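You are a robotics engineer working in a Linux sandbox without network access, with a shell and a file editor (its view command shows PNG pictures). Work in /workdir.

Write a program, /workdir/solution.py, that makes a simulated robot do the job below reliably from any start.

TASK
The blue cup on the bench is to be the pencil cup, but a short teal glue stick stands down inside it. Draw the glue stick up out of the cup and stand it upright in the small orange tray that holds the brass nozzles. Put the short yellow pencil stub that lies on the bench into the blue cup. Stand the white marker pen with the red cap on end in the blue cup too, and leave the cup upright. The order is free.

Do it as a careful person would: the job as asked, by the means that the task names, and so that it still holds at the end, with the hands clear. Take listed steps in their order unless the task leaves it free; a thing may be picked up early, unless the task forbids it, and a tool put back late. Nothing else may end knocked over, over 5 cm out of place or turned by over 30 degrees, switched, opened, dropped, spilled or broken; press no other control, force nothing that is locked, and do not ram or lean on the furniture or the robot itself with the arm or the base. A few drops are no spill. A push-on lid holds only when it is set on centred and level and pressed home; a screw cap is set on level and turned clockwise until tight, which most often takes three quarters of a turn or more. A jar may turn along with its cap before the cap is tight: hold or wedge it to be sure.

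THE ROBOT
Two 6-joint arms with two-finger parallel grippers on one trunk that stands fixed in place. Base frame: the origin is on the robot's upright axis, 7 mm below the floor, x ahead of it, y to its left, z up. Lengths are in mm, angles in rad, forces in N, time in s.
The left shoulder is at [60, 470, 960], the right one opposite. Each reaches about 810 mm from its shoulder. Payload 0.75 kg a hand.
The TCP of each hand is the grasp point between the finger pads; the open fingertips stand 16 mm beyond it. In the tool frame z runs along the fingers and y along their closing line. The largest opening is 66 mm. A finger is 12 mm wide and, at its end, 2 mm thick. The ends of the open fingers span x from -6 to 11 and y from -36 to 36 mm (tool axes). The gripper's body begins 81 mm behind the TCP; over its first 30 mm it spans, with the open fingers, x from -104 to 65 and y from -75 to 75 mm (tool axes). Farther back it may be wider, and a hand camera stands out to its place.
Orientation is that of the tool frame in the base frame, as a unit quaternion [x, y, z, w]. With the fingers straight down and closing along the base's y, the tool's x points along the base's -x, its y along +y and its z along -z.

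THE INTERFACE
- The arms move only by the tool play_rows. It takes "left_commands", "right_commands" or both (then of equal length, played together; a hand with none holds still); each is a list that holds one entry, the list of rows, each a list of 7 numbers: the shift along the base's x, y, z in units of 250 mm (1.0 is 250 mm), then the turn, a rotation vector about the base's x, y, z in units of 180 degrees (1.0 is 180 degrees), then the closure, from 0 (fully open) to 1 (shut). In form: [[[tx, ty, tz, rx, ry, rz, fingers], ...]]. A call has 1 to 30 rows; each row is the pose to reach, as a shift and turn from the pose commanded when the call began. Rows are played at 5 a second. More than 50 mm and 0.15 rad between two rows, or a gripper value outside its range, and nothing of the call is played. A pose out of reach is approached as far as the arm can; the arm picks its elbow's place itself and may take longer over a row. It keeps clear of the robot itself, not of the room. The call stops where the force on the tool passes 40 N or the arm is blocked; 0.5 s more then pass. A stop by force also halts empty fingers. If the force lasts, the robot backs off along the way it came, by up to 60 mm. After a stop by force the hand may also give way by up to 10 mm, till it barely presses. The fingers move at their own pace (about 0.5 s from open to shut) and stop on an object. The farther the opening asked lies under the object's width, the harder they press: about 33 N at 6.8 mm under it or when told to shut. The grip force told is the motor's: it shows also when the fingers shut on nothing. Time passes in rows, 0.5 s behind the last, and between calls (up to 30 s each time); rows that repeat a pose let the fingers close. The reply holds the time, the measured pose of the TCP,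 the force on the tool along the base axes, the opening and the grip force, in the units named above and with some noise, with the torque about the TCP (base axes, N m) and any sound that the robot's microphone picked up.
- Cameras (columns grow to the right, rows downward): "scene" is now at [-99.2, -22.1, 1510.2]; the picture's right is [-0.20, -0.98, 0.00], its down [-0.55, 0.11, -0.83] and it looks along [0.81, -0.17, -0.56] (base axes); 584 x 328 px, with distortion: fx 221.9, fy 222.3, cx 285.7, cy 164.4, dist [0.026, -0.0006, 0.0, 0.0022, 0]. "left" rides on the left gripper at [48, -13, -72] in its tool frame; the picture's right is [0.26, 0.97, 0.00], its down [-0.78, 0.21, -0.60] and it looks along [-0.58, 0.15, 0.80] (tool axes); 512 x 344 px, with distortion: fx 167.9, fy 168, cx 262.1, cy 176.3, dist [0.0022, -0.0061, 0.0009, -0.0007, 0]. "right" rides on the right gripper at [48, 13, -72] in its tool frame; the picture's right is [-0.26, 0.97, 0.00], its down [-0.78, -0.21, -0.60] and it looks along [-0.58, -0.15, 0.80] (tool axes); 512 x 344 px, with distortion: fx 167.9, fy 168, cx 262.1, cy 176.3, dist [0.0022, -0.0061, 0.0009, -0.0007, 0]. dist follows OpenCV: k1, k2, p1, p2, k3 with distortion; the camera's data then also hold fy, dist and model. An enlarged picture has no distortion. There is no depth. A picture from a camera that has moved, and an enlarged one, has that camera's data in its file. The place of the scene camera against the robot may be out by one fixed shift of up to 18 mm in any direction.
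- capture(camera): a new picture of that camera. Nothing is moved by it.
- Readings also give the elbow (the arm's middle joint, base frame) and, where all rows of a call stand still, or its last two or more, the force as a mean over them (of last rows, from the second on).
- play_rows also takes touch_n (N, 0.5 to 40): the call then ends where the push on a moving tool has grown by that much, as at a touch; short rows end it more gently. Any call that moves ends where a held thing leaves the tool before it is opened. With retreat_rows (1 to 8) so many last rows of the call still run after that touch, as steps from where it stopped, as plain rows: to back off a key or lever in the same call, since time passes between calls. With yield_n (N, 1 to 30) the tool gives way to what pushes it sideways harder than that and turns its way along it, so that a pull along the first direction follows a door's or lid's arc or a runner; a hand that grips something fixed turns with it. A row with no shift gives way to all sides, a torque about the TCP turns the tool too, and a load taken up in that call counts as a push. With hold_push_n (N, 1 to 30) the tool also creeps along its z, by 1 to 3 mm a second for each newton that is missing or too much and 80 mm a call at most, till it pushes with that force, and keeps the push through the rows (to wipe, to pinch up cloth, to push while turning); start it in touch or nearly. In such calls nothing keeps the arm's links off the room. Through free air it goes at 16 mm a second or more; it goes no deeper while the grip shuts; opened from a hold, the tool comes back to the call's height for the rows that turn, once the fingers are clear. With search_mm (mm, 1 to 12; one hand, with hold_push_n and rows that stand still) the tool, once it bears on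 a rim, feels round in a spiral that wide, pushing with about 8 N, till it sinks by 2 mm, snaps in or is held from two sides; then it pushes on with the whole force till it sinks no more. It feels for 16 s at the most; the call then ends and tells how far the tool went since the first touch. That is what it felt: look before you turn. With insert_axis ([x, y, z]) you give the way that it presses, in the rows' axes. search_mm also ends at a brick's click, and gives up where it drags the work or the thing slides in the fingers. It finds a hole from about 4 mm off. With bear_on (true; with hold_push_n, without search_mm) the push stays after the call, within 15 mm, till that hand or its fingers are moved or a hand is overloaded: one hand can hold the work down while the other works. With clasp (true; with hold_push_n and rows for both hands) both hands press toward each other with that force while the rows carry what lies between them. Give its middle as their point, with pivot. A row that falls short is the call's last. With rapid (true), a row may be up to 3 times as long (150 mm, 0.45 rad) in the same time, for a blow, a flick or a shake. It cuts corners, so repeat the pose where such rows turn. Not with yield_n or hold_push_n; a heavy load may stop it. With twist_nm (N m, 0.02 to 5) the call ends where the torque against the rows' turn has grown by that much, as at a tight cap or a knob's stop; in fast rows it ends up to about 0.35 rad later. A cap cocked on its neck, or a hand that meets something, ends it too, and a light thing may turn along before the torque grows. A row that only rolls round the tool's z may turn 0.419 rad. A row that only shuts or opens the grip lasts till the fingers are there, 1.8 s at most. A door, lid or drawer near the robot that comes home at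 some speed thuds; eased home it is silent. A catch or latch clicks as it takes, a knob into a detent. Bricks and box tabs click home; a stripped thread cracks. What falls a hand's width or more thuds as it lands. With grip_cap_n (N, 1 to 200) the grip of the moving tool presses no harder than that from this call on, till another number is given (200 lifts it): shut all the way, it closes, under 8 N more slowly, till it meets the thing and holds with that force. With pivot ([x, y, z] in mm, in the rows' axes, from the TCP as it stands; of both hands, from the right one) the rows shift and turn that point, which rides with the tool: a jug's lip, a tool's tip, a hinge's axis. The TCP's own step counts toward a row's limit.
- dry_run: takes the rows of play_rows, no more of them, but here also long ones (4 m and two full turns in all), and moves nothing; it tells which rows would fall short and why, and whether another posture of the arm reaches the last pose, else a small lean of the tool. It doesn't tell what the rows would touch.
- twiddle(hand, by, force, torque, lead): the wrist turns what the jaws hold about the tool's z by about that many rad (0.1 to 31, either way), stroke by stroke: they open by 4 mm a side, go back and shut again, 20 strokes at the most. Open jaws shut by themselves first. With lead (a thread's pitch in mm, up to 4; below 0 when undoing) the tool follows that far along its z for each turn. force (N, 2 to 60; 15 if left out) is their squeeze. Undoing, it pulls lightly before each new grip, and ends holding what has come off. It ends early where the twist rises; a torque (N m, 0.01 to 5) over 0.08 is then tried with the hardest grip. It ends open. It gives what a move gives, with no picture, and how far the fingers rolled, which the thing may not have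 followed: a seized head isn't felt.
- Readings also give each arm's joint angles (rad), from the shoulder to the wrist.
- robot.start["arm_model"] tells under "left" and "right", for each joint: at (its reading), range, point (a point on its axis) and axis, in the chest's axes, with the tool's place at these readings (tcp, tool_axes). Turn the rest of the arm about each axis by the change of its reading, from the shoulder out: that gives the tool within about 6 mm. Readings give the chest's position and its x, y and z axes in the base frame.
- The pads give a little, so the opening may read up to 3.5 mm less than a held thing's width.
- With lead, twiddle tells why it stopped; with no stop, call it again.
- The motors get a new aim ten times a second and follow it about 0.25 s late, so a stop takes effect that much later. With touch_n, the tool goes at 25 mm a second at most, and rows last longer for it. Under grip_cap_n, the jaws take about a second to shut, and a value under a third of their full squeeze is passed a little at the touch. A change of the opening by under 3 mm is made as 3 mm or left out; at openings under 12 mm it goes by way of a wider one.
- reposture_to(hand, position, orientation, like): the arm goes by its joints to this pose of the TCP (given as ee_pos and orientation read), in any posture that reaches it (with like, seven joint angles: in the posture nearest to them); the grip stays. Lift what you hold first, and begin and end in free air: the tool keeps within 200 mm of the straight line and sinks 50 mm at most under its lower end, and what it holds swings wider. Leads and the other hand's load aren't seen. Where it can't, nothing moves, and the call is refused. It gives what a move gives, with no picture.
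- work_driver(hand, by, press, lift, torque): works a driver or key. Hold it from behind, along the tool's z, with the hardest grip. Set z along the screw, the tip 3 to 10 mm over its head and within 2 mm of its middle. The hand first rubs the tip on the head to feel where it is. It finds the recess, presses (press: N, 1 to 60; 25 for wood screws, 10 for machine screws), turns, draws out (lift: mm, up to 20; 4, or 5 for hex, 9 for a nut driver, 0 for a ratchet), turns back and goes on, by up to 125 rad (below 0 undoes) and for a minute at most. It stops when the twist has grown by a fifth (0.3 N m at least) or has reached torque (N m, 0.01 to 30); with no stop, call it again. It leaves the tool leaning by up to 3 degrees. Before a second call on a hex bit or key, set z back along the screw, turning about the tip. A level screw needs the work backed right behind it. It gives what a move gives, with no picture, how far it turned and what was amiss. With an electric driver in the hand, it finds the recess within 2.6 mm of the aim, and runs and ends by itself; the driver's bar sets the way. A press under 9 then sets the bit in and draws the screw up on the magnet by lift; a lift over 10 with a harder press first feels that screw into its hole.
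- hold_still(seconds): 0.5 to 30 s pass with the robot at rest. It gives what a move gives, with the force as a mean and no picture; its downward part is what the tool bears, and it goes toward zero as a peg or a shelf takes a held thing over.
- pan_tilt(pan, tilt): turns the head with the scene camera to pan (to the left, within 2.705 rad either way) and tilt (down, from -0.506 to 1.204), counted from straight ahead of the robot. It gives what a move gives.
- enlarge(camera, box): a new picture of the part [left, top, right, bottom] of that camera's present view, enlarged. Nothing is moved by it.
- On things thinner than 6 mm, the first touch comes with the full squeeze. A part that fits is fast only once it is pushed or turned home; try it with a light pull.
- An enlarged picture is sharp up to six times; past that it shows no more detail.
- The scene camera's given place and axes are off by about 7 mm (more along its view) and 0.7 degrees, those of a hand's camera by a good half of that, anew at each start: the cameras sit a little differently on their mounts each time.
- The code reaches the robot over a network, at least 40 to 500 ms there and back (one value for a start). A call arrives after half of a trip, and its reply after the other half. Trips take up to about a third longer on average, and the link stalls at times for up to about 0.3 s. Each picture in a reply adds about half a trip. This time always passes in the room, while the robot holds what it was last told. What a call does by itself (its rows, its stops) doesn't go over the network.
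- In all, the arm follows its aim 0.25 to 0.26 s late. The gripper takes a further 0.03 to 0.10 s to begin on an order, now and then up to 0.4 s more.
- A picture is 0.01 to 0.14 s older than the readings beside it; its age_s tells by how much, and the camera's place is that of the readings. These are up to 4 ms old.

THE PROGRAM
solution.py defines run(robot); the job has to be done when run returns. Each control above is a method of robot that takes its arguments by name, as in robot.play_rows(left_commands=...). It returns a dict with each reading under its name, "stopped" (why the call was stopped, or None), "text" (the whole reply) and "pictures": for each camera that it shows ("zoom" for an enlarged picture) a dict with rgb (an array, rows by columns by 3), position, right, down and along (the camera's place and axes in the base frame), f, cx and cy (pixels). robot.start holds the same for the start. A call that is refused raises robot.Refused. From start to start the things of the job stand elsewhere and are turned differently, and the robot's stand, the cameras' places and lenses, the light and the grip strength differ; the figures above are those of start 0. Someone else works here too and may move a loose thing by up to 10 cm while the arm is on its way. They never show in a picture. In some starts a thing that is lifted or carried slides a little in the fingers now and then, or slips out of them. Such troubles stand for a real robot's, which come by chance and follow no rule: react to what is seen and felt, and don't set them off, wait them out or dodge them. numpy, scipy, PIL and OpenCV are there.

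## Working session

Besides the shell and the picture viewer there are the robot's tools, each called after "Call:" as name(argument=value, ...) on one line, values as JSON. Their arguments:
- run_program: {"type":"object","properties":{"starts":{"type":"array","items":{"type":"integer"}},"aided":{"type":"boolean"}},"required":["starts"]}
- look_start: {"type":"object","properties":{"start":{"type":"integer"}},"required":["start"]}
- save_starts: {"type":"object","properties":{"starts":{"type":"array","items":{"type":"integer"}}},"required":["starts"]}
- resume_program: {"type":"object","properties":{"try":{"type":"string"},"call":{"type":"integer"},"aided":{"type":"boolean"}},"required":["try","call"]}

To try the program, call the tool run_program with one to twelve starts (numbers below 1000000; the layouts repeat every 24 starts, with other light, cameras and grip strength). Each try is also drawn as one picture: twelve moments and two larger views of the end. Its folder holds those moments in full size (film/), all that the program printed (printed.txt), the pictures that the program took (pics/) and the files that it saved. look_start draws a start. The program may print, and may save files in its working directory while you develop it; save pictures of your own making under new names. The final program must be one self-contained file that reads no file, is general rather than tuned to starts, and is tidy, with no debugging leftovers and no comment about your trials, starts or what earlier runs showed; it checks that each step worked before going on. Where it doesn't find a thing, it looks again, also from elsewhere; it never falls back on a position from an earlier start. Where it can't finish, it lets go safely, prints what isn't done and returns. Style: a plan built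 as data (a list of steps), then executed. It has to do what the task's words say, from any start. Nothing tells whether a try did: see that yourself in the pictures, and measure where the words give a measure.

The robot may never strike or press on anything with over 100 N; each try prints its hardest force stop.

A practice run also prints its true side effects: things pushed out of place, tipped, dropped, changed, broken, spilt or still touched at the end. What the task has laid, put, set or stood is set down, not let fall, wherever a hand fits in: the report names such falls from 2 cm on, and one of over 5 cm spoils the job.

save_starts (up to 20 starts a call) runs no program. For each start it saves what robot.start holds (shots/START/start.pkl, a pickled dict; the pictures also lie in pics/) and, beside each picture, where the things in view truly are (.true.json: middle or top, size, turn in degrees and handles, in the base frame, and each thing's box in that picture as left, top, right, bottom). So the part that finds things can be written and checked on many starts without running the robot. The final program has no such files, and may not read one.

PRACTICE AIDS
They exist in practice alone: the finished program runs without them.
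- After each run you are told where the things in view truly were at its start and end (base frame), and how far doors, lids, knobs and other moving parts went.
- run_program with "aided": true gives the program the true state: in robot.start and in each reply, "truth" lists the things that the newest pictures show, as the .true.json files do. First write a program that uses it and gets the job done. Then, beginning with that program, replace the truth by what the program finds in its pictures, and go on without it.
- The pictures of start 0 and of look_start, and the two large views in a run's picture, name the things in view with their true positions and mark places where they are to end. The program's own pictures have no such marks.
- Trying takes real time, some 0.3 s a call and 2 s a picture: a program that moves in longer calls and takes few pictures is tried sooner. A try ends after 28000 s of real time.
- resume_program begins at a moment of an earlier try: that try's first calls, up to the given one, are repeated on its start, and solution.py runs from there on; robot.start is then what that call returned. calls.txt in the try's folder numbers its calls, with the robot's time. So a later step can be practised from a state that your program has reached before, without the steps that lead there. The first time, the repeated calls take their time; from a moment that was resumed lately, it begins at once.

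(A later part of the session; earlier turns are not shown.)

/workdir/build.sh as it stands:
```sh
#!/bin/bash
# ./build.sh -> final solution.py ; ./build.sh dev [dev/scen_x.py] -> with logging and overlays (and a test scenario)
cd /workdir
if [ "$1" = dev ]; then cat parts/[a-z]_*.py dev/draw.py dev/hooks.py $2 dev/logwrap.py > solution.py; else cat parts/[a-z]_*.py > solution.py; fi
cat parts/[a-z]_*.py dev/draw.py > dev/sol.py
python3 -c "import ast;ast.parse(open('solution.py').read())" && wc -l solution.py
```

```bash
cd /workdir && cat parts/b* parts/d*
```

```text
# ------------------------------------------------------------------------------------------------------ shapes

def lathe(profile, sides=36):
    """Corners of a round body from its (radius, height) pairs."""
    angles = np.arange(sides) * 2 * np.pi / sides
    return np.array([[r * np.cos(a), r * np.sin(a), z] for r, z in profile for a in angles])


def slab(half_x, half_y, corner, levels, steps=5):
    """Corners of a box with rounded upright edges from its (inset, height) pairs."""
    return np.array([[sx * (half_x - corner + (corner - inset) * np.cos(a)),
                      sy * (half_y - corner + (corner - inset) * np.sin(a)), z]
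                     for (inset, z), sx, sy, a in product(levels, (-1, 1), (-1, 1), np.linspace(0, np.pi / 2, steps))])


def block(*spans):
    """Points on the faces of a box."""
    points = np.array(list(product(*(np.linspace(*span, int(np.ptp(span) / 13) + 2) for span in spans))))
    return points[(points[..., None] == spans).any(axis=(1, 2))]


def outside(*gaps):
    """Signed distance to a box, from the signed gaps along its axes."""
    gaps = np.stack(gaps, axis=-1)
    return norm(np.maximum(gaps, 0)) + np.minimum(gaps.max(axis=-1), 0)


def spins(count, whole=2 * np.pi):
    return frame(turn_z(np.arange(count) * whole / count))


def disc(radius, spacing):
    """Level grid points round the origin."""
    marks = np.arange(-int(radius / spacing), int(radius / spacing) + 1) * spacing
    points = np.array(list(product(marks, marks, [0.0])))
    return points[norm(points) <= radius]


@dataclass(eq=False, repr=False)
class Thing:
    """A thing in its own frame: the origin is in the middle of its foot and z runs along its length."""
    name: str
    hull: np.ndarray
    bands: tuple    # (height up to which it holds, colour), from the foot on

    def __post_init__(self):
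        self.half_x, self.half_y, self.length = self.hull.max(axis=0)

    def colours(self, heights):
        tops, names = zip(*self.bands)
        return np.array(names)[np.searchsorted(tops[:-1], heights)]

    def spine(self, pose, count=2):
        """Points along its axis, from foot to head."""
        return apply(pose, np.outer(np.linspace(0, self.length, count), UP))


@dataclass(eq=False, repr=False)
class Rod(Thing):
    grips: tuple        # how far below its upper end the fingertips may take it, best first
    end_costs: tuple    # for standing it on its foot and, if that is allowed, on its head

    @property
    def round(self):
        return self.half_x > 0.9 * self.half_y

    def ends(self):
        """Its frames with the origin in an end that it may stand on."""
        return np.array([frame(), frame(np.diag([1, -1, -1]), self.length * UP)])[:len(self.end_costs)]

    def postures(self):
        lying = spins(32) @ frame(turn_y(np.pi / 2), self.half_x * UP)
        return np.concatenate([lying, [frame()]]) if self.length < 5 * 2 * self.half_x else lying

    def distance(self, p):
        return outside(norm(p[..., :2]) - self.half_y, np.abs(p[..., 2] - self.length / 2) - self.length / 2)


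class Cup(Thing):
    floor = 9.0

    def postures(self):
        return spins(1)

    def room(self, p):
        """How far points lie inside the wall, seen from above."""
        return 30.5 + 5.0 * np.clip(p[..., 2] / self.length, 0, 1) - norm(p[..., :2])

    def distance(self, p):
        return outside(np.abs(self.room(p) + 1.4) - 1.4, p[..., 2] - self.length)


class Tray(Thing):
    floor = 3.0

    def postures(self):
        return spins(16, np.pi)

    def room(self, p):
        """How far points lie inside the wall, seen from above."""
        return -outside(np.abs(p[..., 0]) - 45.5, np.abs(p[..., 1]) - 35.5)

    def distance(self, p):
        return outside(np.abs(self.room(p) + 2.2) - 2.2, p[..., 2] - self.length)


CUP = Cup("cup", lathe([(33.2, 0), (38.2, 74.2), (37.6, 75)], 48), ((75, "blue"),))
TRAY = Tray("tray", slab(50, 39.8, 6, [(3, 0), (2, 1), (0, 24.5), (0.5, 25)]), ((25, "orange"),))
GLUE = Rod("glue stick", lathe([(11.5, 0), (12.3, 1), (12.3, 93), (11.6, 95.5), (9.5, 97), (5, 97.5)]),
           ((59, "white"), (97, "teal")), grips=(27, 22), end_costs=(0,))
PENCIL = Rod("pencil stub", slab(3.3, 6.5, 1.5, [(0, 0), (0, 62)], 2), ((62, "yellow"),),
             grips=(10,), end_costs=(0, 0))
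MARKER = Rod("marker pen", lathe([(7.4, 0), (8.3, 1), (9, 130.5), (6.5, 135)], 24),
             ((8, "red"), (86, "white"), (135, "red")), grips=(42, 28, 14), end_costs=(0, 3))
VESSELS = (CUP, TRAY)
PRESS_RADIUS = 55.0

FULL_OPENING = 66.0
TIP = np.array([3.9, 0.0, 16.0])    # the middle between the fingertips, in the tool frame


def finger_wedge(sign, opening):
    """Corners of the last 41 mm of a finger, in the tool frame."""
    sections = [(5.05, -0.2, 16), (5.05, 0.6, 16), (19.0, 3.6, -25), (13.75, 17.6, -25)]
    return np.array([[TIP[0] + way * half, sign * (opening / 2 + y), z] for half, y, z in sections for way in (-1, 1)])


def hand_parts(side, opening):
    """Points on the convex parts of a hand, in the tool frame."""
    camera_side = -1 if side == "left" else 1
    parts = [block((-27, 33), (-75, 75), (-81, -108)), block((-32, 32), (-32, 32), (-108, -225)),
             block((-110, -30), (-24, 24), (-98, -160)),
             block((40, 65), (camera_side, 27 * camera_side), (-68, -95))]
    for sign in (-1, 1):
        wedge = finger_wedge(sign, opening)
        parts.append(np.concatenate([wedge[:4] + share * (wedge[4:] - wedge[:4]) for share in np.linspace(0, 1.4, 10)]))
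        parts.append(block((-23, 31), (sign * (opening / 2 + 4), sign * (opening / 2 + 26)), (-38, -81)))
    return parts


# --------------------------------------------------------------------------------------------- what is believed

SCENE_ERROR = (12, 12, 14, 0.01, 0.01, 0.008)
MOUNT_ERROR = (0.7, 0.7, 1.2, 0.004, 0.004, 0.004)    # what is left once the fingers have been seen
JOINT_ERROR = (0.02, 0.01, 0.012, 0.05, 0.04, 0.045)
ROOT_ERROR = (5, 4, 4)
FLEX_ERROR = np.array([1.8, 1.8, 1.8, 0.006, 0.006, 0.006])    # the part that changes with the posture
RESTING = np.array([15, 15, 0.2, 0.003, 0.003, 0.2])
STANDING = np.array([3, 3, 0.5, 0.015, 0.015, 0.01])
LEANING = np.array([3, 3, 1.5, 0.08, 0.08, 0.3])
CREEP = np.array([0.5, 0.5, 0, 0, 0, 0.006])
GRIPPED = np.array([3, 0.8, 3, 0.025, 0.08, 0.025])
SLIDING = np.array([3, 0.3, 3, 0.012, 0.06, 0.012])


class Belief:
    """A Gaussian over named blocks of small corrections."""

    def __init__(self):
        self.slots, self.mean, self.cov = {}, np.zeros(0), np.zeros((0, 0))

    def reset(self, name, spread):
        if name not in self.slots:
            self.slots[name] = len(self.mean) + np.arange(len(spread))
            self.mean, self.cov = np.pad(self.mean, (0, len(spread))), np.pad(self.cov, (0, len(spread)))
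        self.loosen(name, spread, keep=0.0)

    def loosen(self, name, spread, keep=1.0):
        slot = self.slots[name]
        self.mean[slot] *= keep
        self.cov[slot] *= keep
        self.cov[:, slot] *= keep
        self.cov[slot, slot] += np.square(spread)

    def tie(self, name, function):
        """Let the first entries of a block err along with a function of the whole state."""
        mixing = np.eye(len(self.mean))
        slopes = (np.array([function(self.mean + nudge) for nudge in 1e-5 * mixing]) - function(self.mean)).T * 1e5
        mixing[self.slots[name][:len(slopes)]] += slopes
        self.cov = mixing @ self.cov @ mixing.T

    def of(self, name, mean=None):
        return (self.mean if mean is None else mean)[self.slots[name]]


@dataclass
class Berth:
    """Where a thing is: pose = parent @ shift(anchor) @ correction @ rest."""
    parent: object    # "bench", a vessel, or the side of the hand that holds it
    anchor: np.ndarray
    rest: np.ndarray
    clutter: np.ndarray    # points, in its own frame, where small parts were seen or felt in it

    def add_clutter(self, points):
        self.clutter = np.concatenate([self.clutter, points])


@dataclass
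class Fit:
    mean: np.ndarray
    cov: np.ndarray
    strain: float    # how unlikely the change is, as a squared Mahalanobis distance
    shown: dict      # for each thing, the share of its outline that should show
    matched: dict    # ... and the share of that which was found

    def shows(self, thing):
        return self.shown.get(thing, 0) > 0.15

    def confirms(self, thing):
        return self.shows(thing) and self.matched[thing] > 0.55

    def refutes(self, thing):
        return self.shown.get(thing, 0) > 0.25 and self.matched[thing] < 0.4

    def merit(self):
        return sum(self.shown[thing] * (self.matched[thing] - 0.5) for thing in self.shown) - self.strain / 200


class World:
    """The believed places of the bench, the things, the hands and the cameras."""

    def __init__(self, start):
        self.chains = {side: Chain(start, side) for side in SIDES}
        self.joints, self.openings, self.berths = {}, {}, {}
        self.read(start)
        self.joints_at_look = dict(self.joints)
        self.mounts = {side: inv(self.chains[side].forward(self.joints[side])) @ Lens(start["pictures"][side]).told_pose
                       for side in SIDES}
        self.level = None    # the bench's height, once it is known
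        self.press = None    # the middle of the tall green press, once it is known
        self.belief = Belief()
        self.belief.reset("scene", SCENE_ERROR)
        self.belief.reset("bench", [30])
        for side in SIDES:
            for name, spread in dict(mount=MOUNT_ERROR, joints=JOINT_ERROR, root=ROOT_ERROR, flex=FLEX_ERROR).items():
                self.belief.reset((side, name), spread)

    def read(self, reply):
        for side in SIDES:
            pose = frame(Rotation.from_quat(reply[side + "_orientation"]).as_matrix(), reply[side + "_ee_pos"])
            self.joints[side] = self.chains[side].inverse(pose)
            self.openings[side] = reply[side + "_grip_width"]

    def bench(self, mean=None):
        return (self.level or 0.0) + self.belief.of("bench", mean)[0]

    def snapshot(self):
        return dict(self.berths), deepcopy(self.belief)

    def restore(self, snapshot):
        self.berths, self.belief = snapshot

    def tool(self, side, joints=None, mean=None):
        """Where the tool truly is when the joints read so."""
        root, offsets, flex = (self.belief.of((side, name), mean) for name in ("root", "joints", "flex"))
        joints = self.joints[side] if joints is None else joints
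        return shift(root) @ self.chains[side].forward(joints + offsets) @ twist(flex)

    def joints_for(self, side, pose):
        """What the joints have to read for the tool to be truly there."""
        root, offsets, flex = (self.belief.of((side, name)) for name in ("root", "joints", "flex"))
        return self.chains[side].inverse(shift(-root) @ pose @ inv(twist(flex))) - offsets

    def eye(self, camera, lens, mean=None):
        if camera == "scene":
            return lens.told_pose @ twist(self.belief.of("scene", mean))
        return self.tool(camera, mean=mean) @ self.mounts[camera] @ twist(self.belief.of((camera, "mount"), mean))

    def parent_pose(self, parent, mean=None):
        if parent in VESSELS:
            return self.pose(parent, mean)
        return self.tool(parent, mean=mean) if parent in SIDES else shift(self.bench(mean) * UP)

    def put(self, thing, pose, spread, source, side=None, pivot=0.0):
        """Believe a thing to be at a pose, and its turn to be unsure about the point at the height pivot.

        source gives, for a state, the frame against which the pose is known; the thing shares that frame's error.
        """
        parent = side or self.ground_under(thing, pose)
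        local = inv(self.parent_pose(parent)) @ pose
        anchor = local[:3, 3] + pivot * local[:3, 2]
        self.berths[thing] = Berth(parent, anchor, shift(-anchor) @ local, np.zeros((0, 3)))
        self.belief.reset(thing.name, spread)
        known = inv(source(mean=None)) @ pose
        self.belief.tie(thing.name,
                        lambda mean: (inv(self.parent_pose(parent, mean)) @ source(mean=mean) @ known)[:2, 3])

    def grasped(self, rod, side):
        """The closing fingers have centred a rod between them and turned it square to their closing line."""
        tool = self.tool(side)
        local = inv(tool) @ self.pose(rod)
        pivot = (TIP - local[:3, 3]) @ local[:3, 2]
        middle = (local[:3, 3] + pivot * local[:3, 2]) * [1, 0, 1]
        along, across = unit(local[:3, 2] * [1, 0, 1]), np.array([0, np.copysign(1, local[1, 1]), 0])
        axes = np.stack([np.cross(across, along), across, along], axis=1)
        self.put(rod, tool @ frame(axes, middle - pivot * along), GRIPPED, partial(self.tool, side), side, pivot)

    def contents(self, vessel):
        return [thing for thing, berth in self.berths.items() if berth.parent is vessel]

    def forget(self, thing):
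        """Drop a thing, and what is in it, from the belief."""
        for other in (*self.contents(thing), thing):
            self.berths.pop(other, None)

    def doubt(self):
        """Give up some certainty about the arms and the head, so that a wrong belief can mend."""
        self.belief.loosen("scene", 0.15 * np.array(SCENE_ERROR))
        self.belief.loosen("bench", [2])
        for side in SIDES:
            self.belief.loosen((side, "joints"), 0.5 * np.array(JOINT_ERROR), keep=0.87)

    def pose(self, thing, mean=None):
        berth = self.berths[thing]
        correction = twist(self.belief.of(thing.name, mean))
        return self.parent_pose(berth.parent, mean) @ shift(berth.anchor) @ correction @ berth.rest

    def held_by(self, side):
        return next((thing for thing, berth in self.berths.items() if berth.parent == side), None)

    def vessel_of(self, thing):
        parent = self.berths[thing].parent
        return parent if parent in VESSELS else None

    def ground_under(self, thing, pose):
        """The vessel in which a thing's lower end is at a pose, or else the bench."""
        for vessel in VESSELS:
            if vessel in self.berths and thing not in VESSELS:
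                low = min(thing.spine(inv(self.pose(vessel)) @ pose), key=lambda end: end[2])
                if vessel.room(low) > 0 and low[2] < vessel.length - 5:
                    return vessel
        return "bench"

    def within_reach(self, point):
        return any(150 < norm(point - chain.shoulder) < 850 for chain in self.chains.values())

    def distance(self, points, but=(), mean=None):
        """How far points are from the nearest known thing."""
        flat = points.reshape(-1, 3)
        gaps = [thing.distance(apply(inv(self.pose(thing, mean)), flat)) for thing in self.berths if thing not in but]
        return np.min(gaps + [np.full(len(flat), 1e3)], axis=0).reshape(points.shape[:-1])

    def robot_parts(self, side):
        """The convex parts of a hand and its forearm, in the base frame."""
        tool, chain = self.tool(side), self.chains[side]
        cube = block(*[(-24, 24)] * 3)
        forearm = np.concatenate([cube + chain.elbow(self.joints[side]), cube + tool[:3, 3] - chain.hand * tool[:3, 2]])
        return [forearm] + [apply(tool, part) for part in hand_parts(side, self.openings[side])]

    def view(self, camera, picture):
        """Make a picture ready for use, and allow for what may have changed since the last one."""
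        view = View(camera, picture)
        if camera in SIDES:
            self.joints[camera] = self.chains[camera].inverse(view.told_pose @ inv(self.mounts[camera]))
        for side in SIDES:
            moved = norm(self.joints[side] - self.joints_at_look[side])
            if moved > 0.008:
                keep = 0.96 * np.exp(-moved)
                self.belief.loosen((side, "flex"), FLEX_ERROR * np.sqrt(1 - keep ** 2), keep)
                self.joints_at_look[side] = self.joints[side]
                for thing, berth in self.berths.items():
                    self.belief.loosen(thing.name, SLIDING if berth.parent == side else CREEP)
        to_camera = inv(self.eye(camera, view))
        parts = [part for side in SIDES for part in self.robot_parts(side)[-4 * (side == camera):]]
        margin = view.focal[0] * (0.007 if camera == "scene" else 0.025)
        bodies = {thing: apply(to_camera @ self.pose(thing), thing.hull) for thing in self.berths}
        grounds = [apply(to_camera, np.append(self.pose(thing)[:2, 3], self.bench()) + disc(150, 15))
                   for thing in bodies]
        view.develop(view.cover([apply(to_camera, part) for part in parts], margin),
                     view.cover(bodies.values(), margin), view.cover(grounds, 0))
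        vessels = view.cover([bodies[vessel] for vessel in VESSELS if vessel in bodies], 0)
        view.vessel_edges = cv2.morphologyEx(vessels, cv2.MORPH_GRADIENT, np.ones((11, 11), np.uint8))
        return view

    def in_sight(self, view, points, but=(), mean=None):
        """Which points (base frame) the picture shows, past the robot and the things."""
        eye = self.eye(view.camera, view, mean)
        local = apply(inv(eye), points)
        shares = np.minimum(np.arange(1.5, 170, 3.0) / norm(local)[:, None], 1)
        if self.held_by(view.camera) not in (None, *but):
            shares = np.c_[shares, np.maximum(1 - shares[:, 20::2], shares[:, :1])]
        rays = points[:, None] + shares[..., None] * (eye[:3, 3] - points)[:, None]
        blocked = (self.distance(rays, but, mean) < 0.5).any(axis=1)
        return view.open_at(view.project(local)) & (local[:, 2] > 25) & ~blocked

    def outline(self, view, thing, pose, count, mean=None):
        """The part of a thing's outline that should show at a pose.

        Deep in the cup, white is lost in the dark. From afar, the glue stick's stripe would pass for its foot.
        """
        line = view.outline(inv(self.eye(view.camera, view, mean)) @ pose, thing, count)
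        if thing is GLUE and view.camera == "scene":
            line = line.only(line.points[:, 2] > 3)
        if CUP in self.berths:
            inside = apply(inv(self.pose(CUP, mean)) @ pose, line.points)
            line = line.only((line.colours != "white") | (CUP.room(inside) < 0) | (inside[:, 2] > 44))
        return line.only(self.in_sight(view, apply(pose, line.points), [thing], mean)) if len(line) else line

    def fit(self, view, things):
        """The belief that best explains the outlines of these things in a picture. Nothing is changed by it."""
        queue = [Track(self, view, thing) for thing in sorted(things, key=lambda thing: -thing.half_y)]
        prior, mean, cov, tracks = inv(self.belief.cov), self.belief.mean, self.belief.cov, []

        def improve(looseness):
            information, pull = prior.copy(), prior @ (self.belief.mean - mean)
            for track in tracks:
                slopes, misses, weights = track.measure(mean, looseness)
                information[np.ix_(track.slot, track.slot)] += slopes.T @ (slopes * weights[:, None])
                pull[track.slot] += slopes.T @ (misses * weights)
            return mean + np.linalg.solve(information, pull), inv(information)

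        for newcomer in queue:
            if newcomer.begin(mean, cov):
                tracks.append(newcomer)
                for looseness in (5.0, 3.5):
                    mean, cov = improve(looseness)
        for looseness in (2.2, 1.5, 1.0, 1.0):
            mean, cov = improve(looseness)
        change = mean - self.belief.mean
        return Fit(mean, (cov + cov.T) / 2, change @ prior @ change,
                   {track.thing: track.shown for track in tracks}, {track.thing: track.matched for track in tracks})

    def accept(self, fit):
        self.belief.mean, self.belief.cov = fit.mean, fit.cov

    def observe(self, view):
        """Learn from a picture. Things that aren't where they should be are left out of it."""
        things = list(self.berths)
        first = fit = self.fit(view, things)
        things = [thing for thing in things if thing in fit.shown]
        while things and (fit.strain > 45 or any(fit.matched[thing] < 0.5 for thing in things)):
            trials = [(self.fit(view, [other for other in things if other is not thing]), thing) for thing in things]
            fit, odd = max(trials, key=lambda trial: trial[0].merit())
            things.remove(odd)
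        self.accept(fit)
        for thing in first.shown:
            if thing not in fit.shown:
                fit.shown[thing], fit.matched[thing] = first.shown[thing], 0.0
        return fit


class Track:
    """One outline that is being fitted in one picture."""
    COUNT = 60

    def __init__(self, world, view, thing):
        self.world, self.view, self.thing = world, view, thing
        blocks = [thing.name, (world.vessel_of(thing) or thing).name, "bench", "scene"]
        blocks += [(side, name) for side in SIDES if side in (view.camera, world.berths[thing].parent)
                   for name in ("mount", "joints", "root", "flex")]
        self.slot = np.unique(np.concatenate([world.belief.slots[name] for name in blocks]))
        self.rates, self.slide = None, np.zeros(2)
        self.shown = self.matched = 0.0

    def pose(self, mean):
        """The thing's pose in the camera's frame."""
        return inv(self.world.eye(self.view.camera, self.view, mean)) @ self.world.pose(self.thing, mean)

    def outline(self, mean):
        return self.world.outline(self.view, self.thing, self.world.pose(self.thing, mean), self.COUNT, mean)

    def slopes(self, line, mean):
        """How the outline's points move along their normals with each unknown."""
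        points = apply(self.pose(mean), line.points)
        moves = (self.view.project(points + 1e-4 * apply(self.rates, line.points)) - self.view.project(points)) * 1e4
        return (moves * line.normals).sum(axis=-1).T

    def begin(self, mean, cov):
        """Find roughly where the outline lies; False if too little of it is in view."""
        line = self.outline(mean)
        if len(line) < 6 or np.median(line.scales) * self.thing.half_y < 2.5:
            return False
        self.rates = (np.array([self.pose(mean + nudge) for nudge in 1e-5 * np.eye(len(mean))[self.slot]])
                      - self.pose(mean)) * 1e5
        slopes = self.slopes(line, mean)
        spread = np.sqrt(np.einsum("ij,jk,ik->i", slopes, cov[np.ix_(self.slot, self.slot)], slopes).max())
        self.slide = self.view.best_slide(self.thing, line, 3 * spread)[0]
        return True

    def measure(self, mean, looseness):
        """Slopes, misses and weights of the edges that are found near the outline."""
        line = self.outline(mean)
        self.shown, self.matched = len(line) / self.COUNT, 0.0
        if not len(line):
            return np.zeros((0, len(self.slot))), np.zeros(0), np.zeros(0)
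        noise = 0.45 + 0.35 * line.scales
        expected, line.pixels = line.pixels, line.pixels + self.slide
        leniency = 0.15 if self.world.berths[self.thing].parent == "bench" else 0.0
        hits, found = self.view.edges(line, 1 + 2.2 * looseness * np.median(noise), leniency)
        found &= self.view.open_at(hits)
        oddness = ((hits - line.pixels) * line.normals).sum(axis=1) / (noise * looseness)
        self.slide = np.zeros(2)
        self.matched = np.mean(found & (np.abs(oddness) < 2))
        weights = 0.2 * found / noise ** 2 / (1 + oddness ** 2)
        return self.slopes(line, mean), ((hits - expected) * line.normals).sum(axis=1), weights
```

```bash
cd /workdir && cat parts/e* parts/f*
```

```text
# -------------------------------------------------------------------------------------------------------- arms

class Dropped(Trouble):
    """The held thing has left the fingers."""


class Arm:
    """Drives one arm. The commands lead the soft joints by their sag and their friction."""
    FRICTION = np.array([2.6, 10.5, 5.3, 2.2, 2.8, 4.0]) / 1000
    SOFTNESS = np.array([1, 1, 0.52, 0.55, 0.55, 1.75]) / 1000
    MOST_TRIM = np.array([15, 18, 18, 20, 20, 25]) / 1000
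    CLOSE_ENOUGH = np.array([1.0, 1.2, 2.0, 4.0, 4.0, 8.0]) / 1000
    LEAST_BEND = np.array([-np.pi, -np.pi, 0.42, -np.pi, 0.2, -np.pi])    # so that elbow and wrist can't flip over

    def __init__(self, robot, world, side):
        self.robot, self.world, self.side, self.chain = robot, world, side, world.chains[side]
        self.command = self.chain.forward(self.joints - self.sag(self.joints))
        self.closure = 1 - min(self.opening / FULL_OPENING, 1)
        self.limits = np.maximum(self.chain.range[:, 0] + 0.06, self.LEAST_BEND), self.chain.range[:, 1] - 0.06
        self.heading = np.zeros(6)    # the way each joint last went
        self.trim = np.zeros(6)       # what the model of sag and friction has lately missed

    @property
    def joints(self):
        return self.world.joints[self.side]

    @property
    def opening(self):
        return self.world.openings[self.side]

    @property
    def tool(self):
        return self.world.tool(self.side)

    @property
    def load(self):
        return self.world.held_by(self.side)

    def sag(self, joints):
        q = joints + 1e-4 * np.eye(7, 6)
        tool = self.chain.forward(q)
        energy = (15.5 * np.cos(q[:, 1] + self.chain.crook) + 8.4 * np.cos(q[:, 1] + q[:, 2])
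                  + 13.0 * tool[:, 2, 2] - 2.1 * tool[:, 2, 0])
        return (energy[6] - energy[:6]) * 1e4 * self.SOFTNESS

    def lead(self, joints):
        sag = self.sag(joints)
        return self.trim - sag + 0.92 * self.heading * (self.FRICTION + 0.36 * np.abs(sag))

    def play(self, poses):
        """Send commanded poses as rows. False if the robot stopped on the way."""
        queue = []
        for start, end in zip([self.command, *poses], poses):
            step = max(norm(end[:3, 3] - start[:3, 3]) / 48, norm(rotvec_of(end[:3, :3] @ start[:3, :3].T)) / 0.145)
            queue += list(between(start, end, np.linspace(0, 1, int(step) + 2)[1:]))
        while queue:
            batch, queue = queue[:20], queue[20:]
            rows = [np.r_[(pose[:3, 3] - self.command[:3, 3]) / 250,
                          rotvec_of(pose[:3, :3] @ self.command[:3, :3].T) / np.pi, self.closure].tolist()
                    for pose in batch]
            reply = self.robot.play_rows(**{self.side + "_commands": [rows]})
            self.world.read(reply)
            self.command = batch[-1]
            if reply["stopped"]:
                self.resume()
                return False
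        return True

    def resume(self):
        """A stop leaves the commanded pose where the arm was; the arm has sagged from there since."""
        self.command = self.chain.forward(self.joints - 0.72 * self.sag(self.joints))

    def check_load(self):
        thing = self.load
        if thing is not None and self.opening < thing.half_x:
            self.world.forget(thing)
            raise Dropped(f"the {thing.name} slipped out of the fingers")

    def allows(self, joints):
        return ((joints > self.limits[0]) & (joints < self.limits[1])).all(axis=-1)

    def reach(self, poses):
        """Joint readings for true poses. Where the joints' limits are in the way, the tool tilts about its place."""
        path = np.unwrap(self.world.joints_for(self.side, poses), axis=0)
        for index in np.flatnonzero(~self.allows(path)):
            tilts, pose = disc(0.7, 0.015), poses[index]
            options = self.world.joints_for(self.side, frame(turn(tilts) @ pose[:3, :3], pose[:3, 3]))
            usable = self.allows(options) & (norm(options - path[index]) < 2)
            if not usable.any():
                raise Trouble(f"the way is out of the {self.side} arm's reach")
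            path[index] = options[usable][np.argmin(norm(tilts[usable]))]
        return path

    def follow(self, path, learn=True):
        """Take the joints along a path of readings. The friction alone can stop a call, so it is taken up again."""
        path = np.clip(path, *self.limits)
        for _ in range(4):
            commands, last = [], self.joints
            for joints in path:
                moving = np.abs(joints - last) > self.CLOSE_ENOUGH
                self.heading = np.where(moving, np.sign(joints - last), self.heading)
                if not commands:
                    commands.append(last + self.lead(last))
                last = np.where(moving, joints, last)
                commands.append(last + self.lead(last))
            arrived = self.play(self.chain.forward(np.array(commands + commands[-1:])))
            self.check_load()
            if arrived:
                if learn:
                    self.trim = np.clip(self.trim + 0.7 * (last - self.joints), -self.MOST_TRIM, self.MOST_TRIM)
                return
            path = path[min(np.argmin(norm(path - self.joints)) + 1, len(path) - 1):]
        raise Trouble(f"the {self.side} arm is held up")

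    def line(self, *poses, pace=12.0, learn=True):
        """Move the tool straight through true poses, by about pace a row."""
        way = [self.tool]
        for start, end in zip([self.tool, *poses], poses):
            length = norm(end[:3, 3] - start[:3, 3]) + 150 * norm(rotvec_of(end[:3, :3] @ start[:3, :3].T))
            way += list(between(start, end, np.linspace(0, 1, int(length / pace) + 2)[1:]))
        self.follow(self.reach(np.array(way))[1:], learn)

    def settle(self, pose, within=1.3):
        """Go to a true pose and correct until the tool is there. Its height may be three times as far out."""
        for _ in range(5):
            self.line(pose)
            miss = norm((self.tool - pose)[:3, 3] / [1, 1, 3])
            if miss < within:
                break
        if miss > 4 or norm(rotvec_of((inv(pose) @ self.tool)[:3, :3])) > 0.08:
            raise Trouble(f"the {self.side} hand doesn't get to its place")

    def touch_down(self, pose):
        """Lower the tool through a pose until something bears it, then take the push off.

        Near its shoulder the arm is stiff, so there it goes by shorter steps.
        """
        step = np.interp(norm(pose[:2, 3] - self.chain.shoulder[:2]), [250, 400], [1.2, 3])
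        for depth in np.arange(2 * step - 3, 12.1, step):
            self.line(raised(pose, -depth), pace=step, learn=False)
            if self.tool[2, 3] > pose[2, 3] - depth + step + 0.5:
                break
        self.line(raised(self.tool, -step / 3), learn=False)

    def grip(self, opening):
        self.closure = float(np.clip(1 - opening / FULL_OPENING, 0, 1))
        if not self.play([self.command] * 3):
            self.play([self.command] * 3)

    def body(self, opening=None):
        """Points on the hand, in the tool frame."""
        return np.concatenate(hand_parts(self.side, self.opening if opening is None else opening))

    def gap_to_press(self, joints):
        """How far the forearm and the hand are from the press, for many joint readings."""
        if self.world.press is None:
            return np.full(len(joints), 1e3)
        hand = apply(self.chain.forward(joints), np.outer([0, -100, -self.chain.hand], UP))
        fore = hand[:, 2:] + np.array([[0.25], [0.5]]) * (self.chain.elbow(joints)[:, None] - hand[:, 2:])
        spans = norm((np.concatenate([hand, fore], axis=1) - self.world.press)[..., :2])
        return (spans - [30, 80, 45, 30, 30]).min(axis=1) - PRESS_RADIUS

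    def swing(self, goal):
        """A path of the joints to a goal. The waist turns early or late where that gives the press more room."""
        shares = np.linspace(0, 1, 25)[:, None]
        paths = [self.joints + (goal - self.joints) * np.c_[waist, np.tile(shares, 5)]
                 for waist in (shares, shares ** 3, 1 - (1 - shares) ** 3)]
        return min(paths, key=lambda path: shortfall(self.gap_to_press(path), 50, 1).sum())

    def travel(self, goal):
        """Go to joint readings on an arc that keeps the hand and its load clear of the things and the bench."""
        world, load, points = self.world, self.load, self.body()
        if load is not None:
            points = np.concatenate([points, apply(inv(self.tool) @ world.pose(load), load.hull[::3])])
        lifts = np.arange(0, 0.62, 0.03)
        path = self.swing(goal)
        tools = world.tool(self.side, (path[:, None] - np.outer(lifts, np.eye(6)[1])).reshape(-1, 6))
        swept = apply(tools, points).reshape(len(path), len(lifts), -1, 3)
        room = np.minimum(world.distance(swept, [load]), swept[..., 2] - world.bench() - 20).min(axis=-1)
        gone = np.r_[0, np.cumsum(norm(np.diff(swept[:, 0], axis=0)).max(axis=-1))]
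        wanted = np.minimum(30, np.minimum(room[0, 0] + 0.3 * gone, room[-1, 0] + 0.3 * (gone[-1] - gone)) - 0.1)
        lift = lifts[np.argmax(room >= np.minimum(wanted, room.max(axis=1))[:, None], axis=1)]
        path[:, 1] -= np.minimum(np.maximum.accumulate(lift), np.maximum.accumulate(lift[::-1])[::-1])
        poses = self.chain.forward(path)
        turns = norm(rotvec_of(poses[1:, :3, :3] @ np.swapaxes(poses[:-1, :3, :3], 1, 2)))
        rows = np.r_[0, np.cumsum(np.maximum(norm(np.diff(poses[:, :3, 3], axis=0)) / 22, turns / 0.11) + 1e-6)]
        speed = np.minimum(1, 0.35 * (1 + np.arange(int(rows[-1]) + 3)))
        marks = np.cumsum(np.minimum(speed, speed[::-1]))
        self.follow(np.array([np.interp(marks * rows[-1] / marks[-1], rows, joint) for joint in path.T]).T)

    def travel_to(self, pose):
        self.travel(self.reach(pose[None])[0])

    def withdraw(self):
        """Get the hand out from among the things."""
        if self.tool[2, 3] < self.world.bench() + 170:
            back = backed(self.tool, 30 if self.load is None else 0)
            self.line(back, raised(back, 60 if self.load is None else 85))

    def park(self, bearing=0.1):
        """Fold the arm in front of its shoulder, out of the head's view of the work."""
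        goal = np.array([bearing, -0.49, 1.8, 0.0, 1.75, 0.0])
        if np.abs(goal - self.joints).max() > 0.08:
            self.withdraw()
            self.travel(goal)


# ----------------------------------------------------------------------------------------------------- finding

def poses_in(vessel, rod):
    """Ways in which a rod may rest in a vessel, in the vessel's frame: upright, or tipped against the wall."""
    feet, leans = disc(60, 5) + vessel.floor * UP, np.arange(0, 1.5, 0.04)
    feet = shift(feet[vessel.room(feet) > rod.half_x])
    unlike_ends = rod.ends()[:len(rod.bands), None]
    yield np.concatenate(feet @ unlike_ends), STANDING
    for roll, half in ((0, rod.half_x), (np.pi / 2, rod.half_y))[:2 - rod.round]:
        tips = frame(turn_y(leans) @ turn_z(roll), np.outer(np.sin(leans), half * UP))
        tipped = (feet[::2, None] @ spins(20)).reshape(-1, 1, 4, 4) @ tips
        touching = vessel.distance(rod.spine(tipped @ shift([half, 0, 0] @ turn_z(roll)), 40)).min(axis=-1) < 0.5
        resting = tipped[np.arange(len(tipped)), (touching | (leans == leans[-1])).argmax(axis=1)]
        yield np.concatenate(resting @ unlike_ends), LEANING


class Eyes:
    """Takes the pictures and finds the things in them."""

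    def __init__(self, robot, world):
        self.robot, self.world = robot, world
        self.lenses = {camera: Lens(picture) for camera, picture in robot.start["pictures"].items()}

    def wide(self, camera):
        picture = self.robot.capture(camera=camera)["pictures"][camera]
        self.lenses[camera] = Lens(picture)
        return self.world.view(camera, picture)

    def close(self, camera, points):
        """A picture that is enlarged round some points."""
        lens = self.lenses[camera]
        shares = np.clip(lens.project(apply(inv(self.world.eye(camera, lens)), points)) / lens.size, 0, 1)
        width = min(np.ptp(shares, axis=0).max() + (0.1 if camera == "scene" else 0.3), 0.95)
        corner = np.clip((shares.min(axis=0) + shares.max(axis=0) - width) / 2, 0, 1 - width)
        box = (np.array([corner, corner + width]) * lens.size).astype(int).ravel().tolist()
        return self.world.view(camera, self.robot.enlarge(camera=camera, box=box)["pictures"]["zoom"])

    def close_on(self, camera, *things):
        points = [apply(self.world.pose(thing), thing.hull) for thing in things]
        if camera in SIDES:
            points.append(apply(self.world.tool(camera), TIP[None]))
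        return self.close(camera, np.concatenate(points))

    def support(self, view, thing, pose, reach=0.0):
        """How much of a thing's outline a picture bears out near a pose, and the slide in pixels for that."""
        line = self.world.outline(view, thing, pose, 40)
        if len(line) < 5:
            return 0.0, np.zeros(2)
        slide, score = view.best_slide(thing, line, reach * np.median(line.scales))
        return (score - 0.15) * len(line) / 40, slide

    def on_bench(self, view, thing, levels):
        """The best (score, pose) for each patch of the thing's colour, best first."""
        eye = self.world.eye(view.camera, view)
        (start, _), (end, colour) = ((0, None), *thing.bands)[-2:]
        mask = (view.maps[colour] > 0.6) & (view.robot == 0)
        _, _, stats, centres = cv2.connectedComponentsWithStats(mask.astype(np.uint8))

        def resting(pixel, level, posture):
            middle = apply(posture, (start + end) / 2 * UP[None])[0]
            ray = eye[:3, :3] @ view.ray(pixel)
            depth = (level + middle[2] - eye[2, 3]) / min(ray[2], -1e-3)
            return shift(eye[:3, 3] + depth * ray - middle) @ posture, depth

        found = []
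        for area, centre in zip(stats[1:, cv2.CC_STAT_AREA], centres[1:]):
            trials = []
            for level, posture in product(levels, thing.postures()) if area > 5 else ():
                pose, depth = resting(centre, level, posture)
                size = area * (depth / view.focal[0]) ** 2 / (2 * thing.half_y * max(end - start, 2 * thing.half_x))
                if 0.12 < size < 3 and self.world.within_reach(pose[:3, 3]):
                    score, slide = self.support(view, thing, pose, reach=16)
                    trials.append((score, resting(centre + slide, level, posture)[0]))
            found += sorted(trials, key=lambda trial: -trial[0])[:1]
        return sorted(found, key=lambda trial: -trial[0])

    def best_of(self, views, thing, poses):
        """The pose that the pictures bear out best. In a close call it is the more central one."""
        middles = thing.spine(poses, 3)[:, 1]
        scores = [sum(self.support(view, thing, pose)[0] for view in views) for pose in poses]
        return poses[np.argmax(scores - 0.002 * norm(middles - middles.mean(axis=0)))]

    def adopt(self, views, thing, pose, spread=RESTING, source=None, side=None, pivot=None):
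        """Believe a thing to be near a pose if one of the pictures bears that out well and none speaks against it."""
        world, before = self.world, self.world.snapshot()
        source = source or partial(world.eye, views[0].camera, views[0])
        world.forget(thing)
        world.put(thing, pose, spread, source, side, thing.length / 2 if pivot is None else pivot)
        proven = refuted = False
        for view in views:
            fit = world.fit(view, [thing])
            refuted |= fit.refutes(thing) or fit.strain > 25
            if fit.confirms(thing):
                proven |= world.berths[thing].parent == "bench" or fit.matched[thing] > 0.72
                world.accept(fit)
        if refuted or not proven:
            world.restore(before)
        return proven and not refuted

    def gauge_mount(self, side, shots):
        """Find how a hand's camera sits on its mount from the dark fingertips in some (picture, opening) pairs."""
        to_camera, scores = inv(self.world.mounts[side]), 0
        slides = np.array(list(product(*[np.arange(-7, 7.1, 0.5)] * 2, np.arange(-16, 16.1, 1))))
        for (picture, opening), sign in product(shots, (-1, 1)):
            view = View(side, picture)
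            shade = np.sqrt(cv2.GaussianBlur(view.rgb.mean(axis=2, dtype=np.float32), (0, 0), 0.7))
            line = view.outline(to_camera, Thing("finger", finger_wedge(sign, opening), ((16, "black"),)), 120)
            line = line.only(line.points[:, 2] > -12)
            pixels = view.project(apply(to_camera, line.points)[:, None] - slides)
            inner, outer = (sample(shade, pixels + way * line.normals[:, None]) for way in (-1, 1))
            scores = scores + np.sqrt(np.maximum(outer - inner, 0)).mean(axis=0)
        self.world.belief.mean[self.world.belief.slots[side, "mount"][:3]] = slides[np.argmax(scores)]

    def spot_press(self):
        """The widest green patch on the bench is the foot of the press."""
        world, view = self.world, self.wide("scene")
        eye = world.eye("scene", view)
        known = view.cover([apply(inv(eye) @ world.pose(thing), thing.hull) for thing in world.berths], 2)
        widths = cv2.distanceTransform(((view.maps["green"] > 0.5) & (known == 0)).astype(np.uint8), cv2.DIST_L2, 5)
        if widths.max() > 4:
            ray = eye[:3, :3] @ view.ray(np.median(np.argwhere(widths > 0.85 * widths.max()), axis=0)[::-1])
            world.press = eye[:3, 3] + ray * (world.bench() + 10 - eye[2, 3]) / ray[2]

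    def clearings(self, around):
        """Points on the bench round a place, and how far the bare wood reaches round each."""
        view, cells, points = self.wide("scene"), around + disc(420, 5), around + disc(300, 15)
        pixels = view.project(apply(inv(self.world.eye("scene", view)), cells))
        bare = view.open_at(pixels) & (sample(view.maps["wood"], pixels[:, None])[:, 0] > 0.5)
        return points, KDTree(cells[~bare]).query(points)[0]

    def gauge_bench(self):
        """Find the cup with the head's camera; its size in the picture tells the height of the bench."""
        world = self.world
        levels = world.chains["left"].shoulder[2] + np.arange(-330, 90, 30)
        for _, rough in self.on_bench(self.wide("scene"), CUP, levels)[:4]:
            view = self.close("scene", apply(rough, CUP.hull))
            for score, pose in self.on_bench(view, CUP, np.arange(levels[0], levels[-1], 10))[:1]:
                world.level = pose[2, 3]
                if score > 0.35 and self.adopt([view], CUP, pose):
                    return True
                world.level = None
        return False

    def seek_on_bench(self, camera, thing):
        world, levels = self.world, [self.world.bench()]
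        known = [world.pose(other)[:3, 3] for other, berth in world.berths.items() if berth.parent == "bench"]
        for around in known[:1] * (camera == "scene") + [None]:
            survey = self.wide(camera) if around is None else self.close(camera, around + disc(330, 110))
            for score, rough in self.on_bench(survey, thing, levels)[:3]:
                if score > 0.25:
                    view = self.close(camera, apply(rough, thing.hull))
                    if any(score > 0.5 and self.adopt([view], thing, pose)
                           for score, pose in self.on_bench(view, thing, levels)[:1]):
                        return True
        return False

    def seek_in(self, views, rod, vessel):
        place = partial(self.world.pose, vessel)
        return any(self.adopt(views, rod, self.best_of(views, rod, place() @ poses), spread, place)
                   for poses, spread in poses_in(vessel, rod))

    def seek_in_vessels(self, camera, rod):
        for vessel in VESSELS:
            if vessel in self.world.berths:
                view = self.close(camera, apply(self.world.pose(vessel), lathe([(50, 0), (50, rod.length)], 8)))
                if self.world.observe(view).confirms(vessel) and self.seek_in([view], rod, vessel):
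                    return True
        return False

    def seek(self, camera, thing):
        """Look for a thing where it should be, then on the bench and in the vessels."""
        world, searches = self.world, [self.seek_on_bench] + [self.seek_in_vessels] * (thing not in VESSELS)
        if world.level is None:
            return self.gauge_bench() and self.seek(camera, thing)
        if thing in world.berths:
            view = self.close_on(camera, thing)
            if world.observe(view).confirms(thing):
                if thing is TRAY:
                    self.note_nozzles(view)
                elif thing is MARKER and world.vessel_of(thing):    # a fit can miss a lean along the line of sight
                    self.seek_in([view], thing, world.vessel_of(thing))
                return True
            if world.vessel_of(thing):
                searches.reverse()
        world.forget(thing)
        return any(search(camera, thing) for search in searches)

    def seek_in_hand(self, views, rod, side):
        """Find a held rod that has slid or turned between the fingers."""
        tool = self.world.tool(side)
        slips = [twist(np.array([x, 0, z, 0, angle, 0])) for x, z, angle in
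                 product(np.arange(-15, 16, 5), np.arange(-15, 16, 5), np.arange(-0.7, 0.71, 0.1))]
        pose = self.best_of(views, rod, tool @ slips @ inv(tool) @ self.world.pose(rod))
        return self.adopt(views, rod, pose, GRIPPED, partial(self.world.tool, side), side, (inv(pose) @ tool)[2, 3])

    def note_nozzles(self, view):
        """Mark where brass shows on the tray's floor."""
        world, cells = self.world, disc(60, 1.5) + (TRAY.floor + 5) * UP
        cells = cells[TRAY.room(cells) > 3]
        points = apply(world.pose(TRAY), cells)
        eye = world.eye(view.camera, view)
        rays = unit(cells - apply(inv(world.pose(TRAY)), eye[None, :3, 3]))
        seen = world.in_sight(view, points) & (TRAY.room(cells - 5 * rays / rays[:, 2:]) > 3)
        if seen.sum() > 400:
            brass = sample(view.maps["brass"], view.project(apply(inv(eye), points[seen]))[:, None])[:, 0]
            world.berths[TRAY].add_clutter(cells[seen][brass > np.median(brass) + 0.33])

    def watch(self, side, *things, arrived=False):
        """Look with the head and with a hand. Trouble if one of the things is not where it was.

        What the head can't vouch for after a journey may have been shifted meanwhile.
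        """
        world, views = self.world, [self.close_on("scene", *things)]
        overview = world.observe(views[0])
        if arrived:
            target = world.vessel_of(things[0]) or things[0]
            if not overview.confirms(target):
                world.belief.loosen(target.name, RESTING)
        views.insert(0, self.wide(side) if arrived else self.close_on(side, *things))
        fit = world.observe(views[0])
        for thing in things:
            if fit.confirms(thing) or not fit.refutes(thing) and (overview.confirms(thing) or not (
                    arrived or fit.shows(thing) or overview.refutes(thing))):
                continue
            vessel = world.vessel_of(thing)
            if not (thing is world.held_by(side) and self.seek_in_hand(views, thing, side)
                    or vessel and fit.confirms(vessel) and self.seek_in(views, thing, vessel)):
                raise Trouble(f"the {thing.name} is not where it was")
        if TRAY in things:
            self.note_nozzles(views[0])
        return views
```

```bash
cd /workdir && cat dev/hooks.py dev/logwrap.py dev/ov.py dev/d.sh dev/notes.py dev/rel.py; ./build.sh dev
```

```text
import os as _os, time as _t
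exec_t0 = _t.process_time()
_dbg = open('dbg.txt', 'w'); _os.makedirs('ov', exist_ok=True)
np.set_printoptions(precision=1, suppress=True, linewidth=200)
def _n(): return len(globals().get('_LOG', [])) - 1
def _say(*a): print(f'[{_n()}]', *a, file=_dbg, flush=True)
_print = print
def print(*a, **k):
    if 'file' in k: return _print(*a, **k)
    _say('PRINT', *a)
    if not a[0].endswith(': done'): _print(_n(), a[0].split()[2][:3] + ':' + a[0].split(':', 1)[1])
def _ft(f): return f'strain {f.strain:.0f} ' + ' '.join(f'{t.name[:3]} {f.shown[t]:.2f}/{f.matched[t]:.2f}' for t in f.shown)
def _save(w, v, text):
    cv2.imwrite(f'ov/{_n():03d}_{v.camera}.jpg', overlay(w, v, 2, f'{_n()} ' + text)[..., ::-1], [cv2.IMWRITE_JPEG_QUALITY, 85])
def _wrap(cls, name, after):
    old = getattr(cls, name)
    def f(self, *a, **k):
        r = old(self, *a, **k); after(self, r, *a, **k); return r
    setattr(cls, name, f)
def _obs(w, f, v, *a, **k): _say('obs', v.camera, _ft(f), f'bench {w.bench():.1f}'); _save(w, v, _ft(f))
_wrap(World, 'observe', _obs)
_STATES = {}
_view = World.view
def _view2(w, *a):
    _STATES[_n()] = deepcopy(dict(joints=w.joints,openings=w.openings,joints_at_look=w.joints_at_look,level=w.level,belief=vars(w.belief),berths={t.name:dict(vars(b),parent=getattr(b.parent,'name',b.parent)) for t,b in w.berths.items()},press=w.press))
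    return _view(w, *a)
World.view = _view2
def _fit(w, f, *a, **k): w._last = f
_wrap(World, 'fit', _fit)
def _adopt(e, ok, v, t, pose, *a, **k):
    _say('adopt', t.name, ok, _ft(e.world._last), (e.world.pose(t) if ok else pose)[:3, 3], f'tilt {np.degrees(tilt_of(e.world.pose(t) if ok else pose)):.0f}'); _save(e.world, v[0], f'adopt {t.name} {ok}')
_wrap(Eyes, 'adopt', _adopt)
_wrap(Arm, 'grip', lambda a, r, o: _say('grip', a.side, round(o, 1), '->', a.opening))
_wrap(Arm, 'resume', lambda a, r: _say('STOP', _LOG[-1][2]['stopped'][:90]))
_wrap(Arm, 'line', lambda a, r, *p, **k: _say(' line', a.side, a.tool[:3, 3], 'miss', a.tool[:3, 3] - p[-1][:3, 3]))
_wrap(Arm, 'travel', lambda a, r, q: _say(' travel', a.side, a.tool[:3, 3], np.round(q, 2).tolist()))
_wrap(Eyes, 'spot_press', lambda e, r: _say('press', e.world.press))
_wrap(Eyes, 'gauge_mount', lambda e, r, s, _: _say('mount', s, e.world.belief.of((s, 'mount'))[:3]))
_bg = best_grasp
def best_grasp(*a, **k):
    g = _bg(*a, **k); _say('GRASP', a[1].name, *((g.arm.side, round(g.cost, 1), round(g.opening, 1), 'slant', round(np.degrees(np.arcsin(-g.hold[2, 2])))) if g else ('NONE',))); return g


import pickle as _pickle, time as _time, traceback as _tb
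class _Logged:
    def __init__(self, robot):
        self._r = robot; self.start = robot.start; self.Refused = robot.Refused
        self.log = [('start', {}, self._pack(robot.start))]
    def _pack(self, r):
        r = dict(r); r['pictures'] = {k: dict(p, rgb=cv2.imencode('.png', p['rgb'])[1].tobytes()) for k, p in r.get('pictures', {}).items()}
        return r
    def __getattr__(self, name):
        def f(**kw):
            try:
                r = getattr(self._r, name)(**kw)
            except self._r.Refused as e:
                self.log.append((name, kw, {'refused': str(e), 'pictures': {}})); raise
            self.log.append((name, kw, self._pack(r)))
            return r
        return f
_run = run
def run(robot):
    w = _Logged(robot)
    globals()['_LOG'] = w.log
    try:
        _run(w)
    except Exception as e:
        _say('CRASH', _tb.format_exc()); _print('CRASH', repr(e)[:80])
    finally:
        _pickle.dump(w.log, open('log.pkl', 'wb')); _pickle.dump(_STATES, open('states.pkl', 'wb'))
import sys,glob,cv2; sys.path.insert(0,'/workdir/dev')
from util import sheet
fs=[]
for a in sys.argv[1:]:
    if 'start' in a: d=sorted(glob.glob(f'/workdir/runs/*{a}'))[-1]
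    else: fs+=[f for f in sorted(glob.glob(d+'/ov/*.jpg')) if int(a.split('-')[0])<=int(f.split('/')[-1].split('_')[0])<=int(a.split('-')[-1])]
n=len(fs); sheet([cv2.resize(cv2.imread(f)[...,::-1],(1100,670),interpolation=cv2.INTER_AREA) for f in fs],1 if n==1 else 2 if n<=4 else 3,scale=1 if n==1 else .65 if n<=4 else .5); print(n)
#!/bin/bash
# d.sh RUNSUFFIX from to
d=$(ls -d /workdir/runs/*$1 | tail -1)
awk -v a=$2 -v b=$3 '{n=substr($1,2)+0; if(n>=a&&n<=b) print}' $d/dbg.txt | sed 's/  */ /g' | cut -c1-${4:-130}
import sys,re,pickle,glob; sys.path.insert(0,'/workdir/dev')
import numpy as np
for d in sorted(glob.glob(f'/workdir/runs/{sys.argv[1]}*')):
    L=pickle.load(open(d+'/log.pkl','rb')); seen=set()
    for i,(n,kw,r) in enumerate(L):
        for l in r.get('text','').split('\n') if n=='play_rows' else []:
            if re.match(r'(t:|left_|right_|chest|head pan|(left|right) joints allow)',l): continue
            k=l if 'hardest' in l else re.sub(r'[\d.]+','',l)[:40]
            if k not in seen: seen.add(k); print(d.split('/')[-1],i,l[:130])
import sys; sys.path.insert(0,'/workdir/dev')
from gluecases import *
from sol import *
import re
for d in sorted(sum([glob.glob(f'/workdir/runs/{a}_*') for a in sys.argv[1:]],[])):
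    g=open(d+'/dbg.txt').read()
    m=re.findall(r'\[(\d+)\] grip (\w+) 26\.0',g)
    if not m or not os.path.exists(d+'/states.pkl'): continue
    k,side=int(m[-1][0]),m[-1][1]
    L=pickle.load(open(d+'/log.pkl','rb')); S=pickle.load(open(d+'/states.pkl','rb'))
    def tr(i):
        for j in range(i,0,-1):
            for t in L[j][2].get('truth',[]):
                if t['name']=='marker pen': return t.get('tilt')
    s=S[min(i for i in S if i>k)]
    b=s['berths'].get('marker pen')
    ft=re.findall(r'\[(\d+)\] obs \w+ .*?mar ([\d.]+)/',g); ft=[f for i,f in ft if k-16<int(i)<k]
    print(d.split('/')[-1][:3],d.split('start')[1],side[0],re.findall(r'GRASP marker pen \w+ (\S+) \S+ slant (\S+)',g)[-1],'bel',round(np.degrees(tilt_of(b['rest']))) if b else None,'true',tr(k-4),tr(k-1),tr(k),tr(k+1),tr(len(L)-1))
1784 solution.py
```

Call:
run_program(starts=[1080], aided=true)

```text
start 1080: the program ran to its end; ended at 239 s after 164 calls; force stops 0; side effects: none; picture: runs/040_start1080/film.png
truly, at the start (base frame, mm): glue stick middle [531.0, 18.0, 925.0], turned -133.0 degrees; screw tray top [539.0, 292.0, 870.0], turned 125.0 degrees; carpenter pencil middle [502.0, 121.0, 871.0], turned -121.0 degrees; printed cup middle [531.0, 18.0, 905.0], turned -133.0 degrees; marker pen middle [629.0, -151.0, 876.0], turned 36.0 degrees; screw tray middle [539.0, 292.0, 880.0], turned 125.0 degrees; ball bearing middle [627.0, 107.0, 871.0], turned -133.0 degrees
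truly, at the end (base frame, mm): glue stick middle [541.0, 258.0, 920.0], turned -130.0 degrees; screw tray top [539.0, 292.0, 870.0], turned 125.0 degrees; carpenter pencil middle [548.0, 4.0, 907.0], turned 48.0 degrees; printed cup middle [533.0, 17.0, 905.0], turned -132.0 degrees; marker pen middle [521.0, 29.0, 944.0], turned 29.0 degrees; screw tray middle [539.0, 292.0, 880.0], turned 125.0 degrees
truly, parts that move: press ram slides from 0 (shut) to 62 (open) mm: -0 at the start, -0 to -0 on the way, -0 at the end; press lever turns from 0 (shut) to 110 (open) degrees: -0 at the start, -0 to -0 on the way, -0 at the end
```

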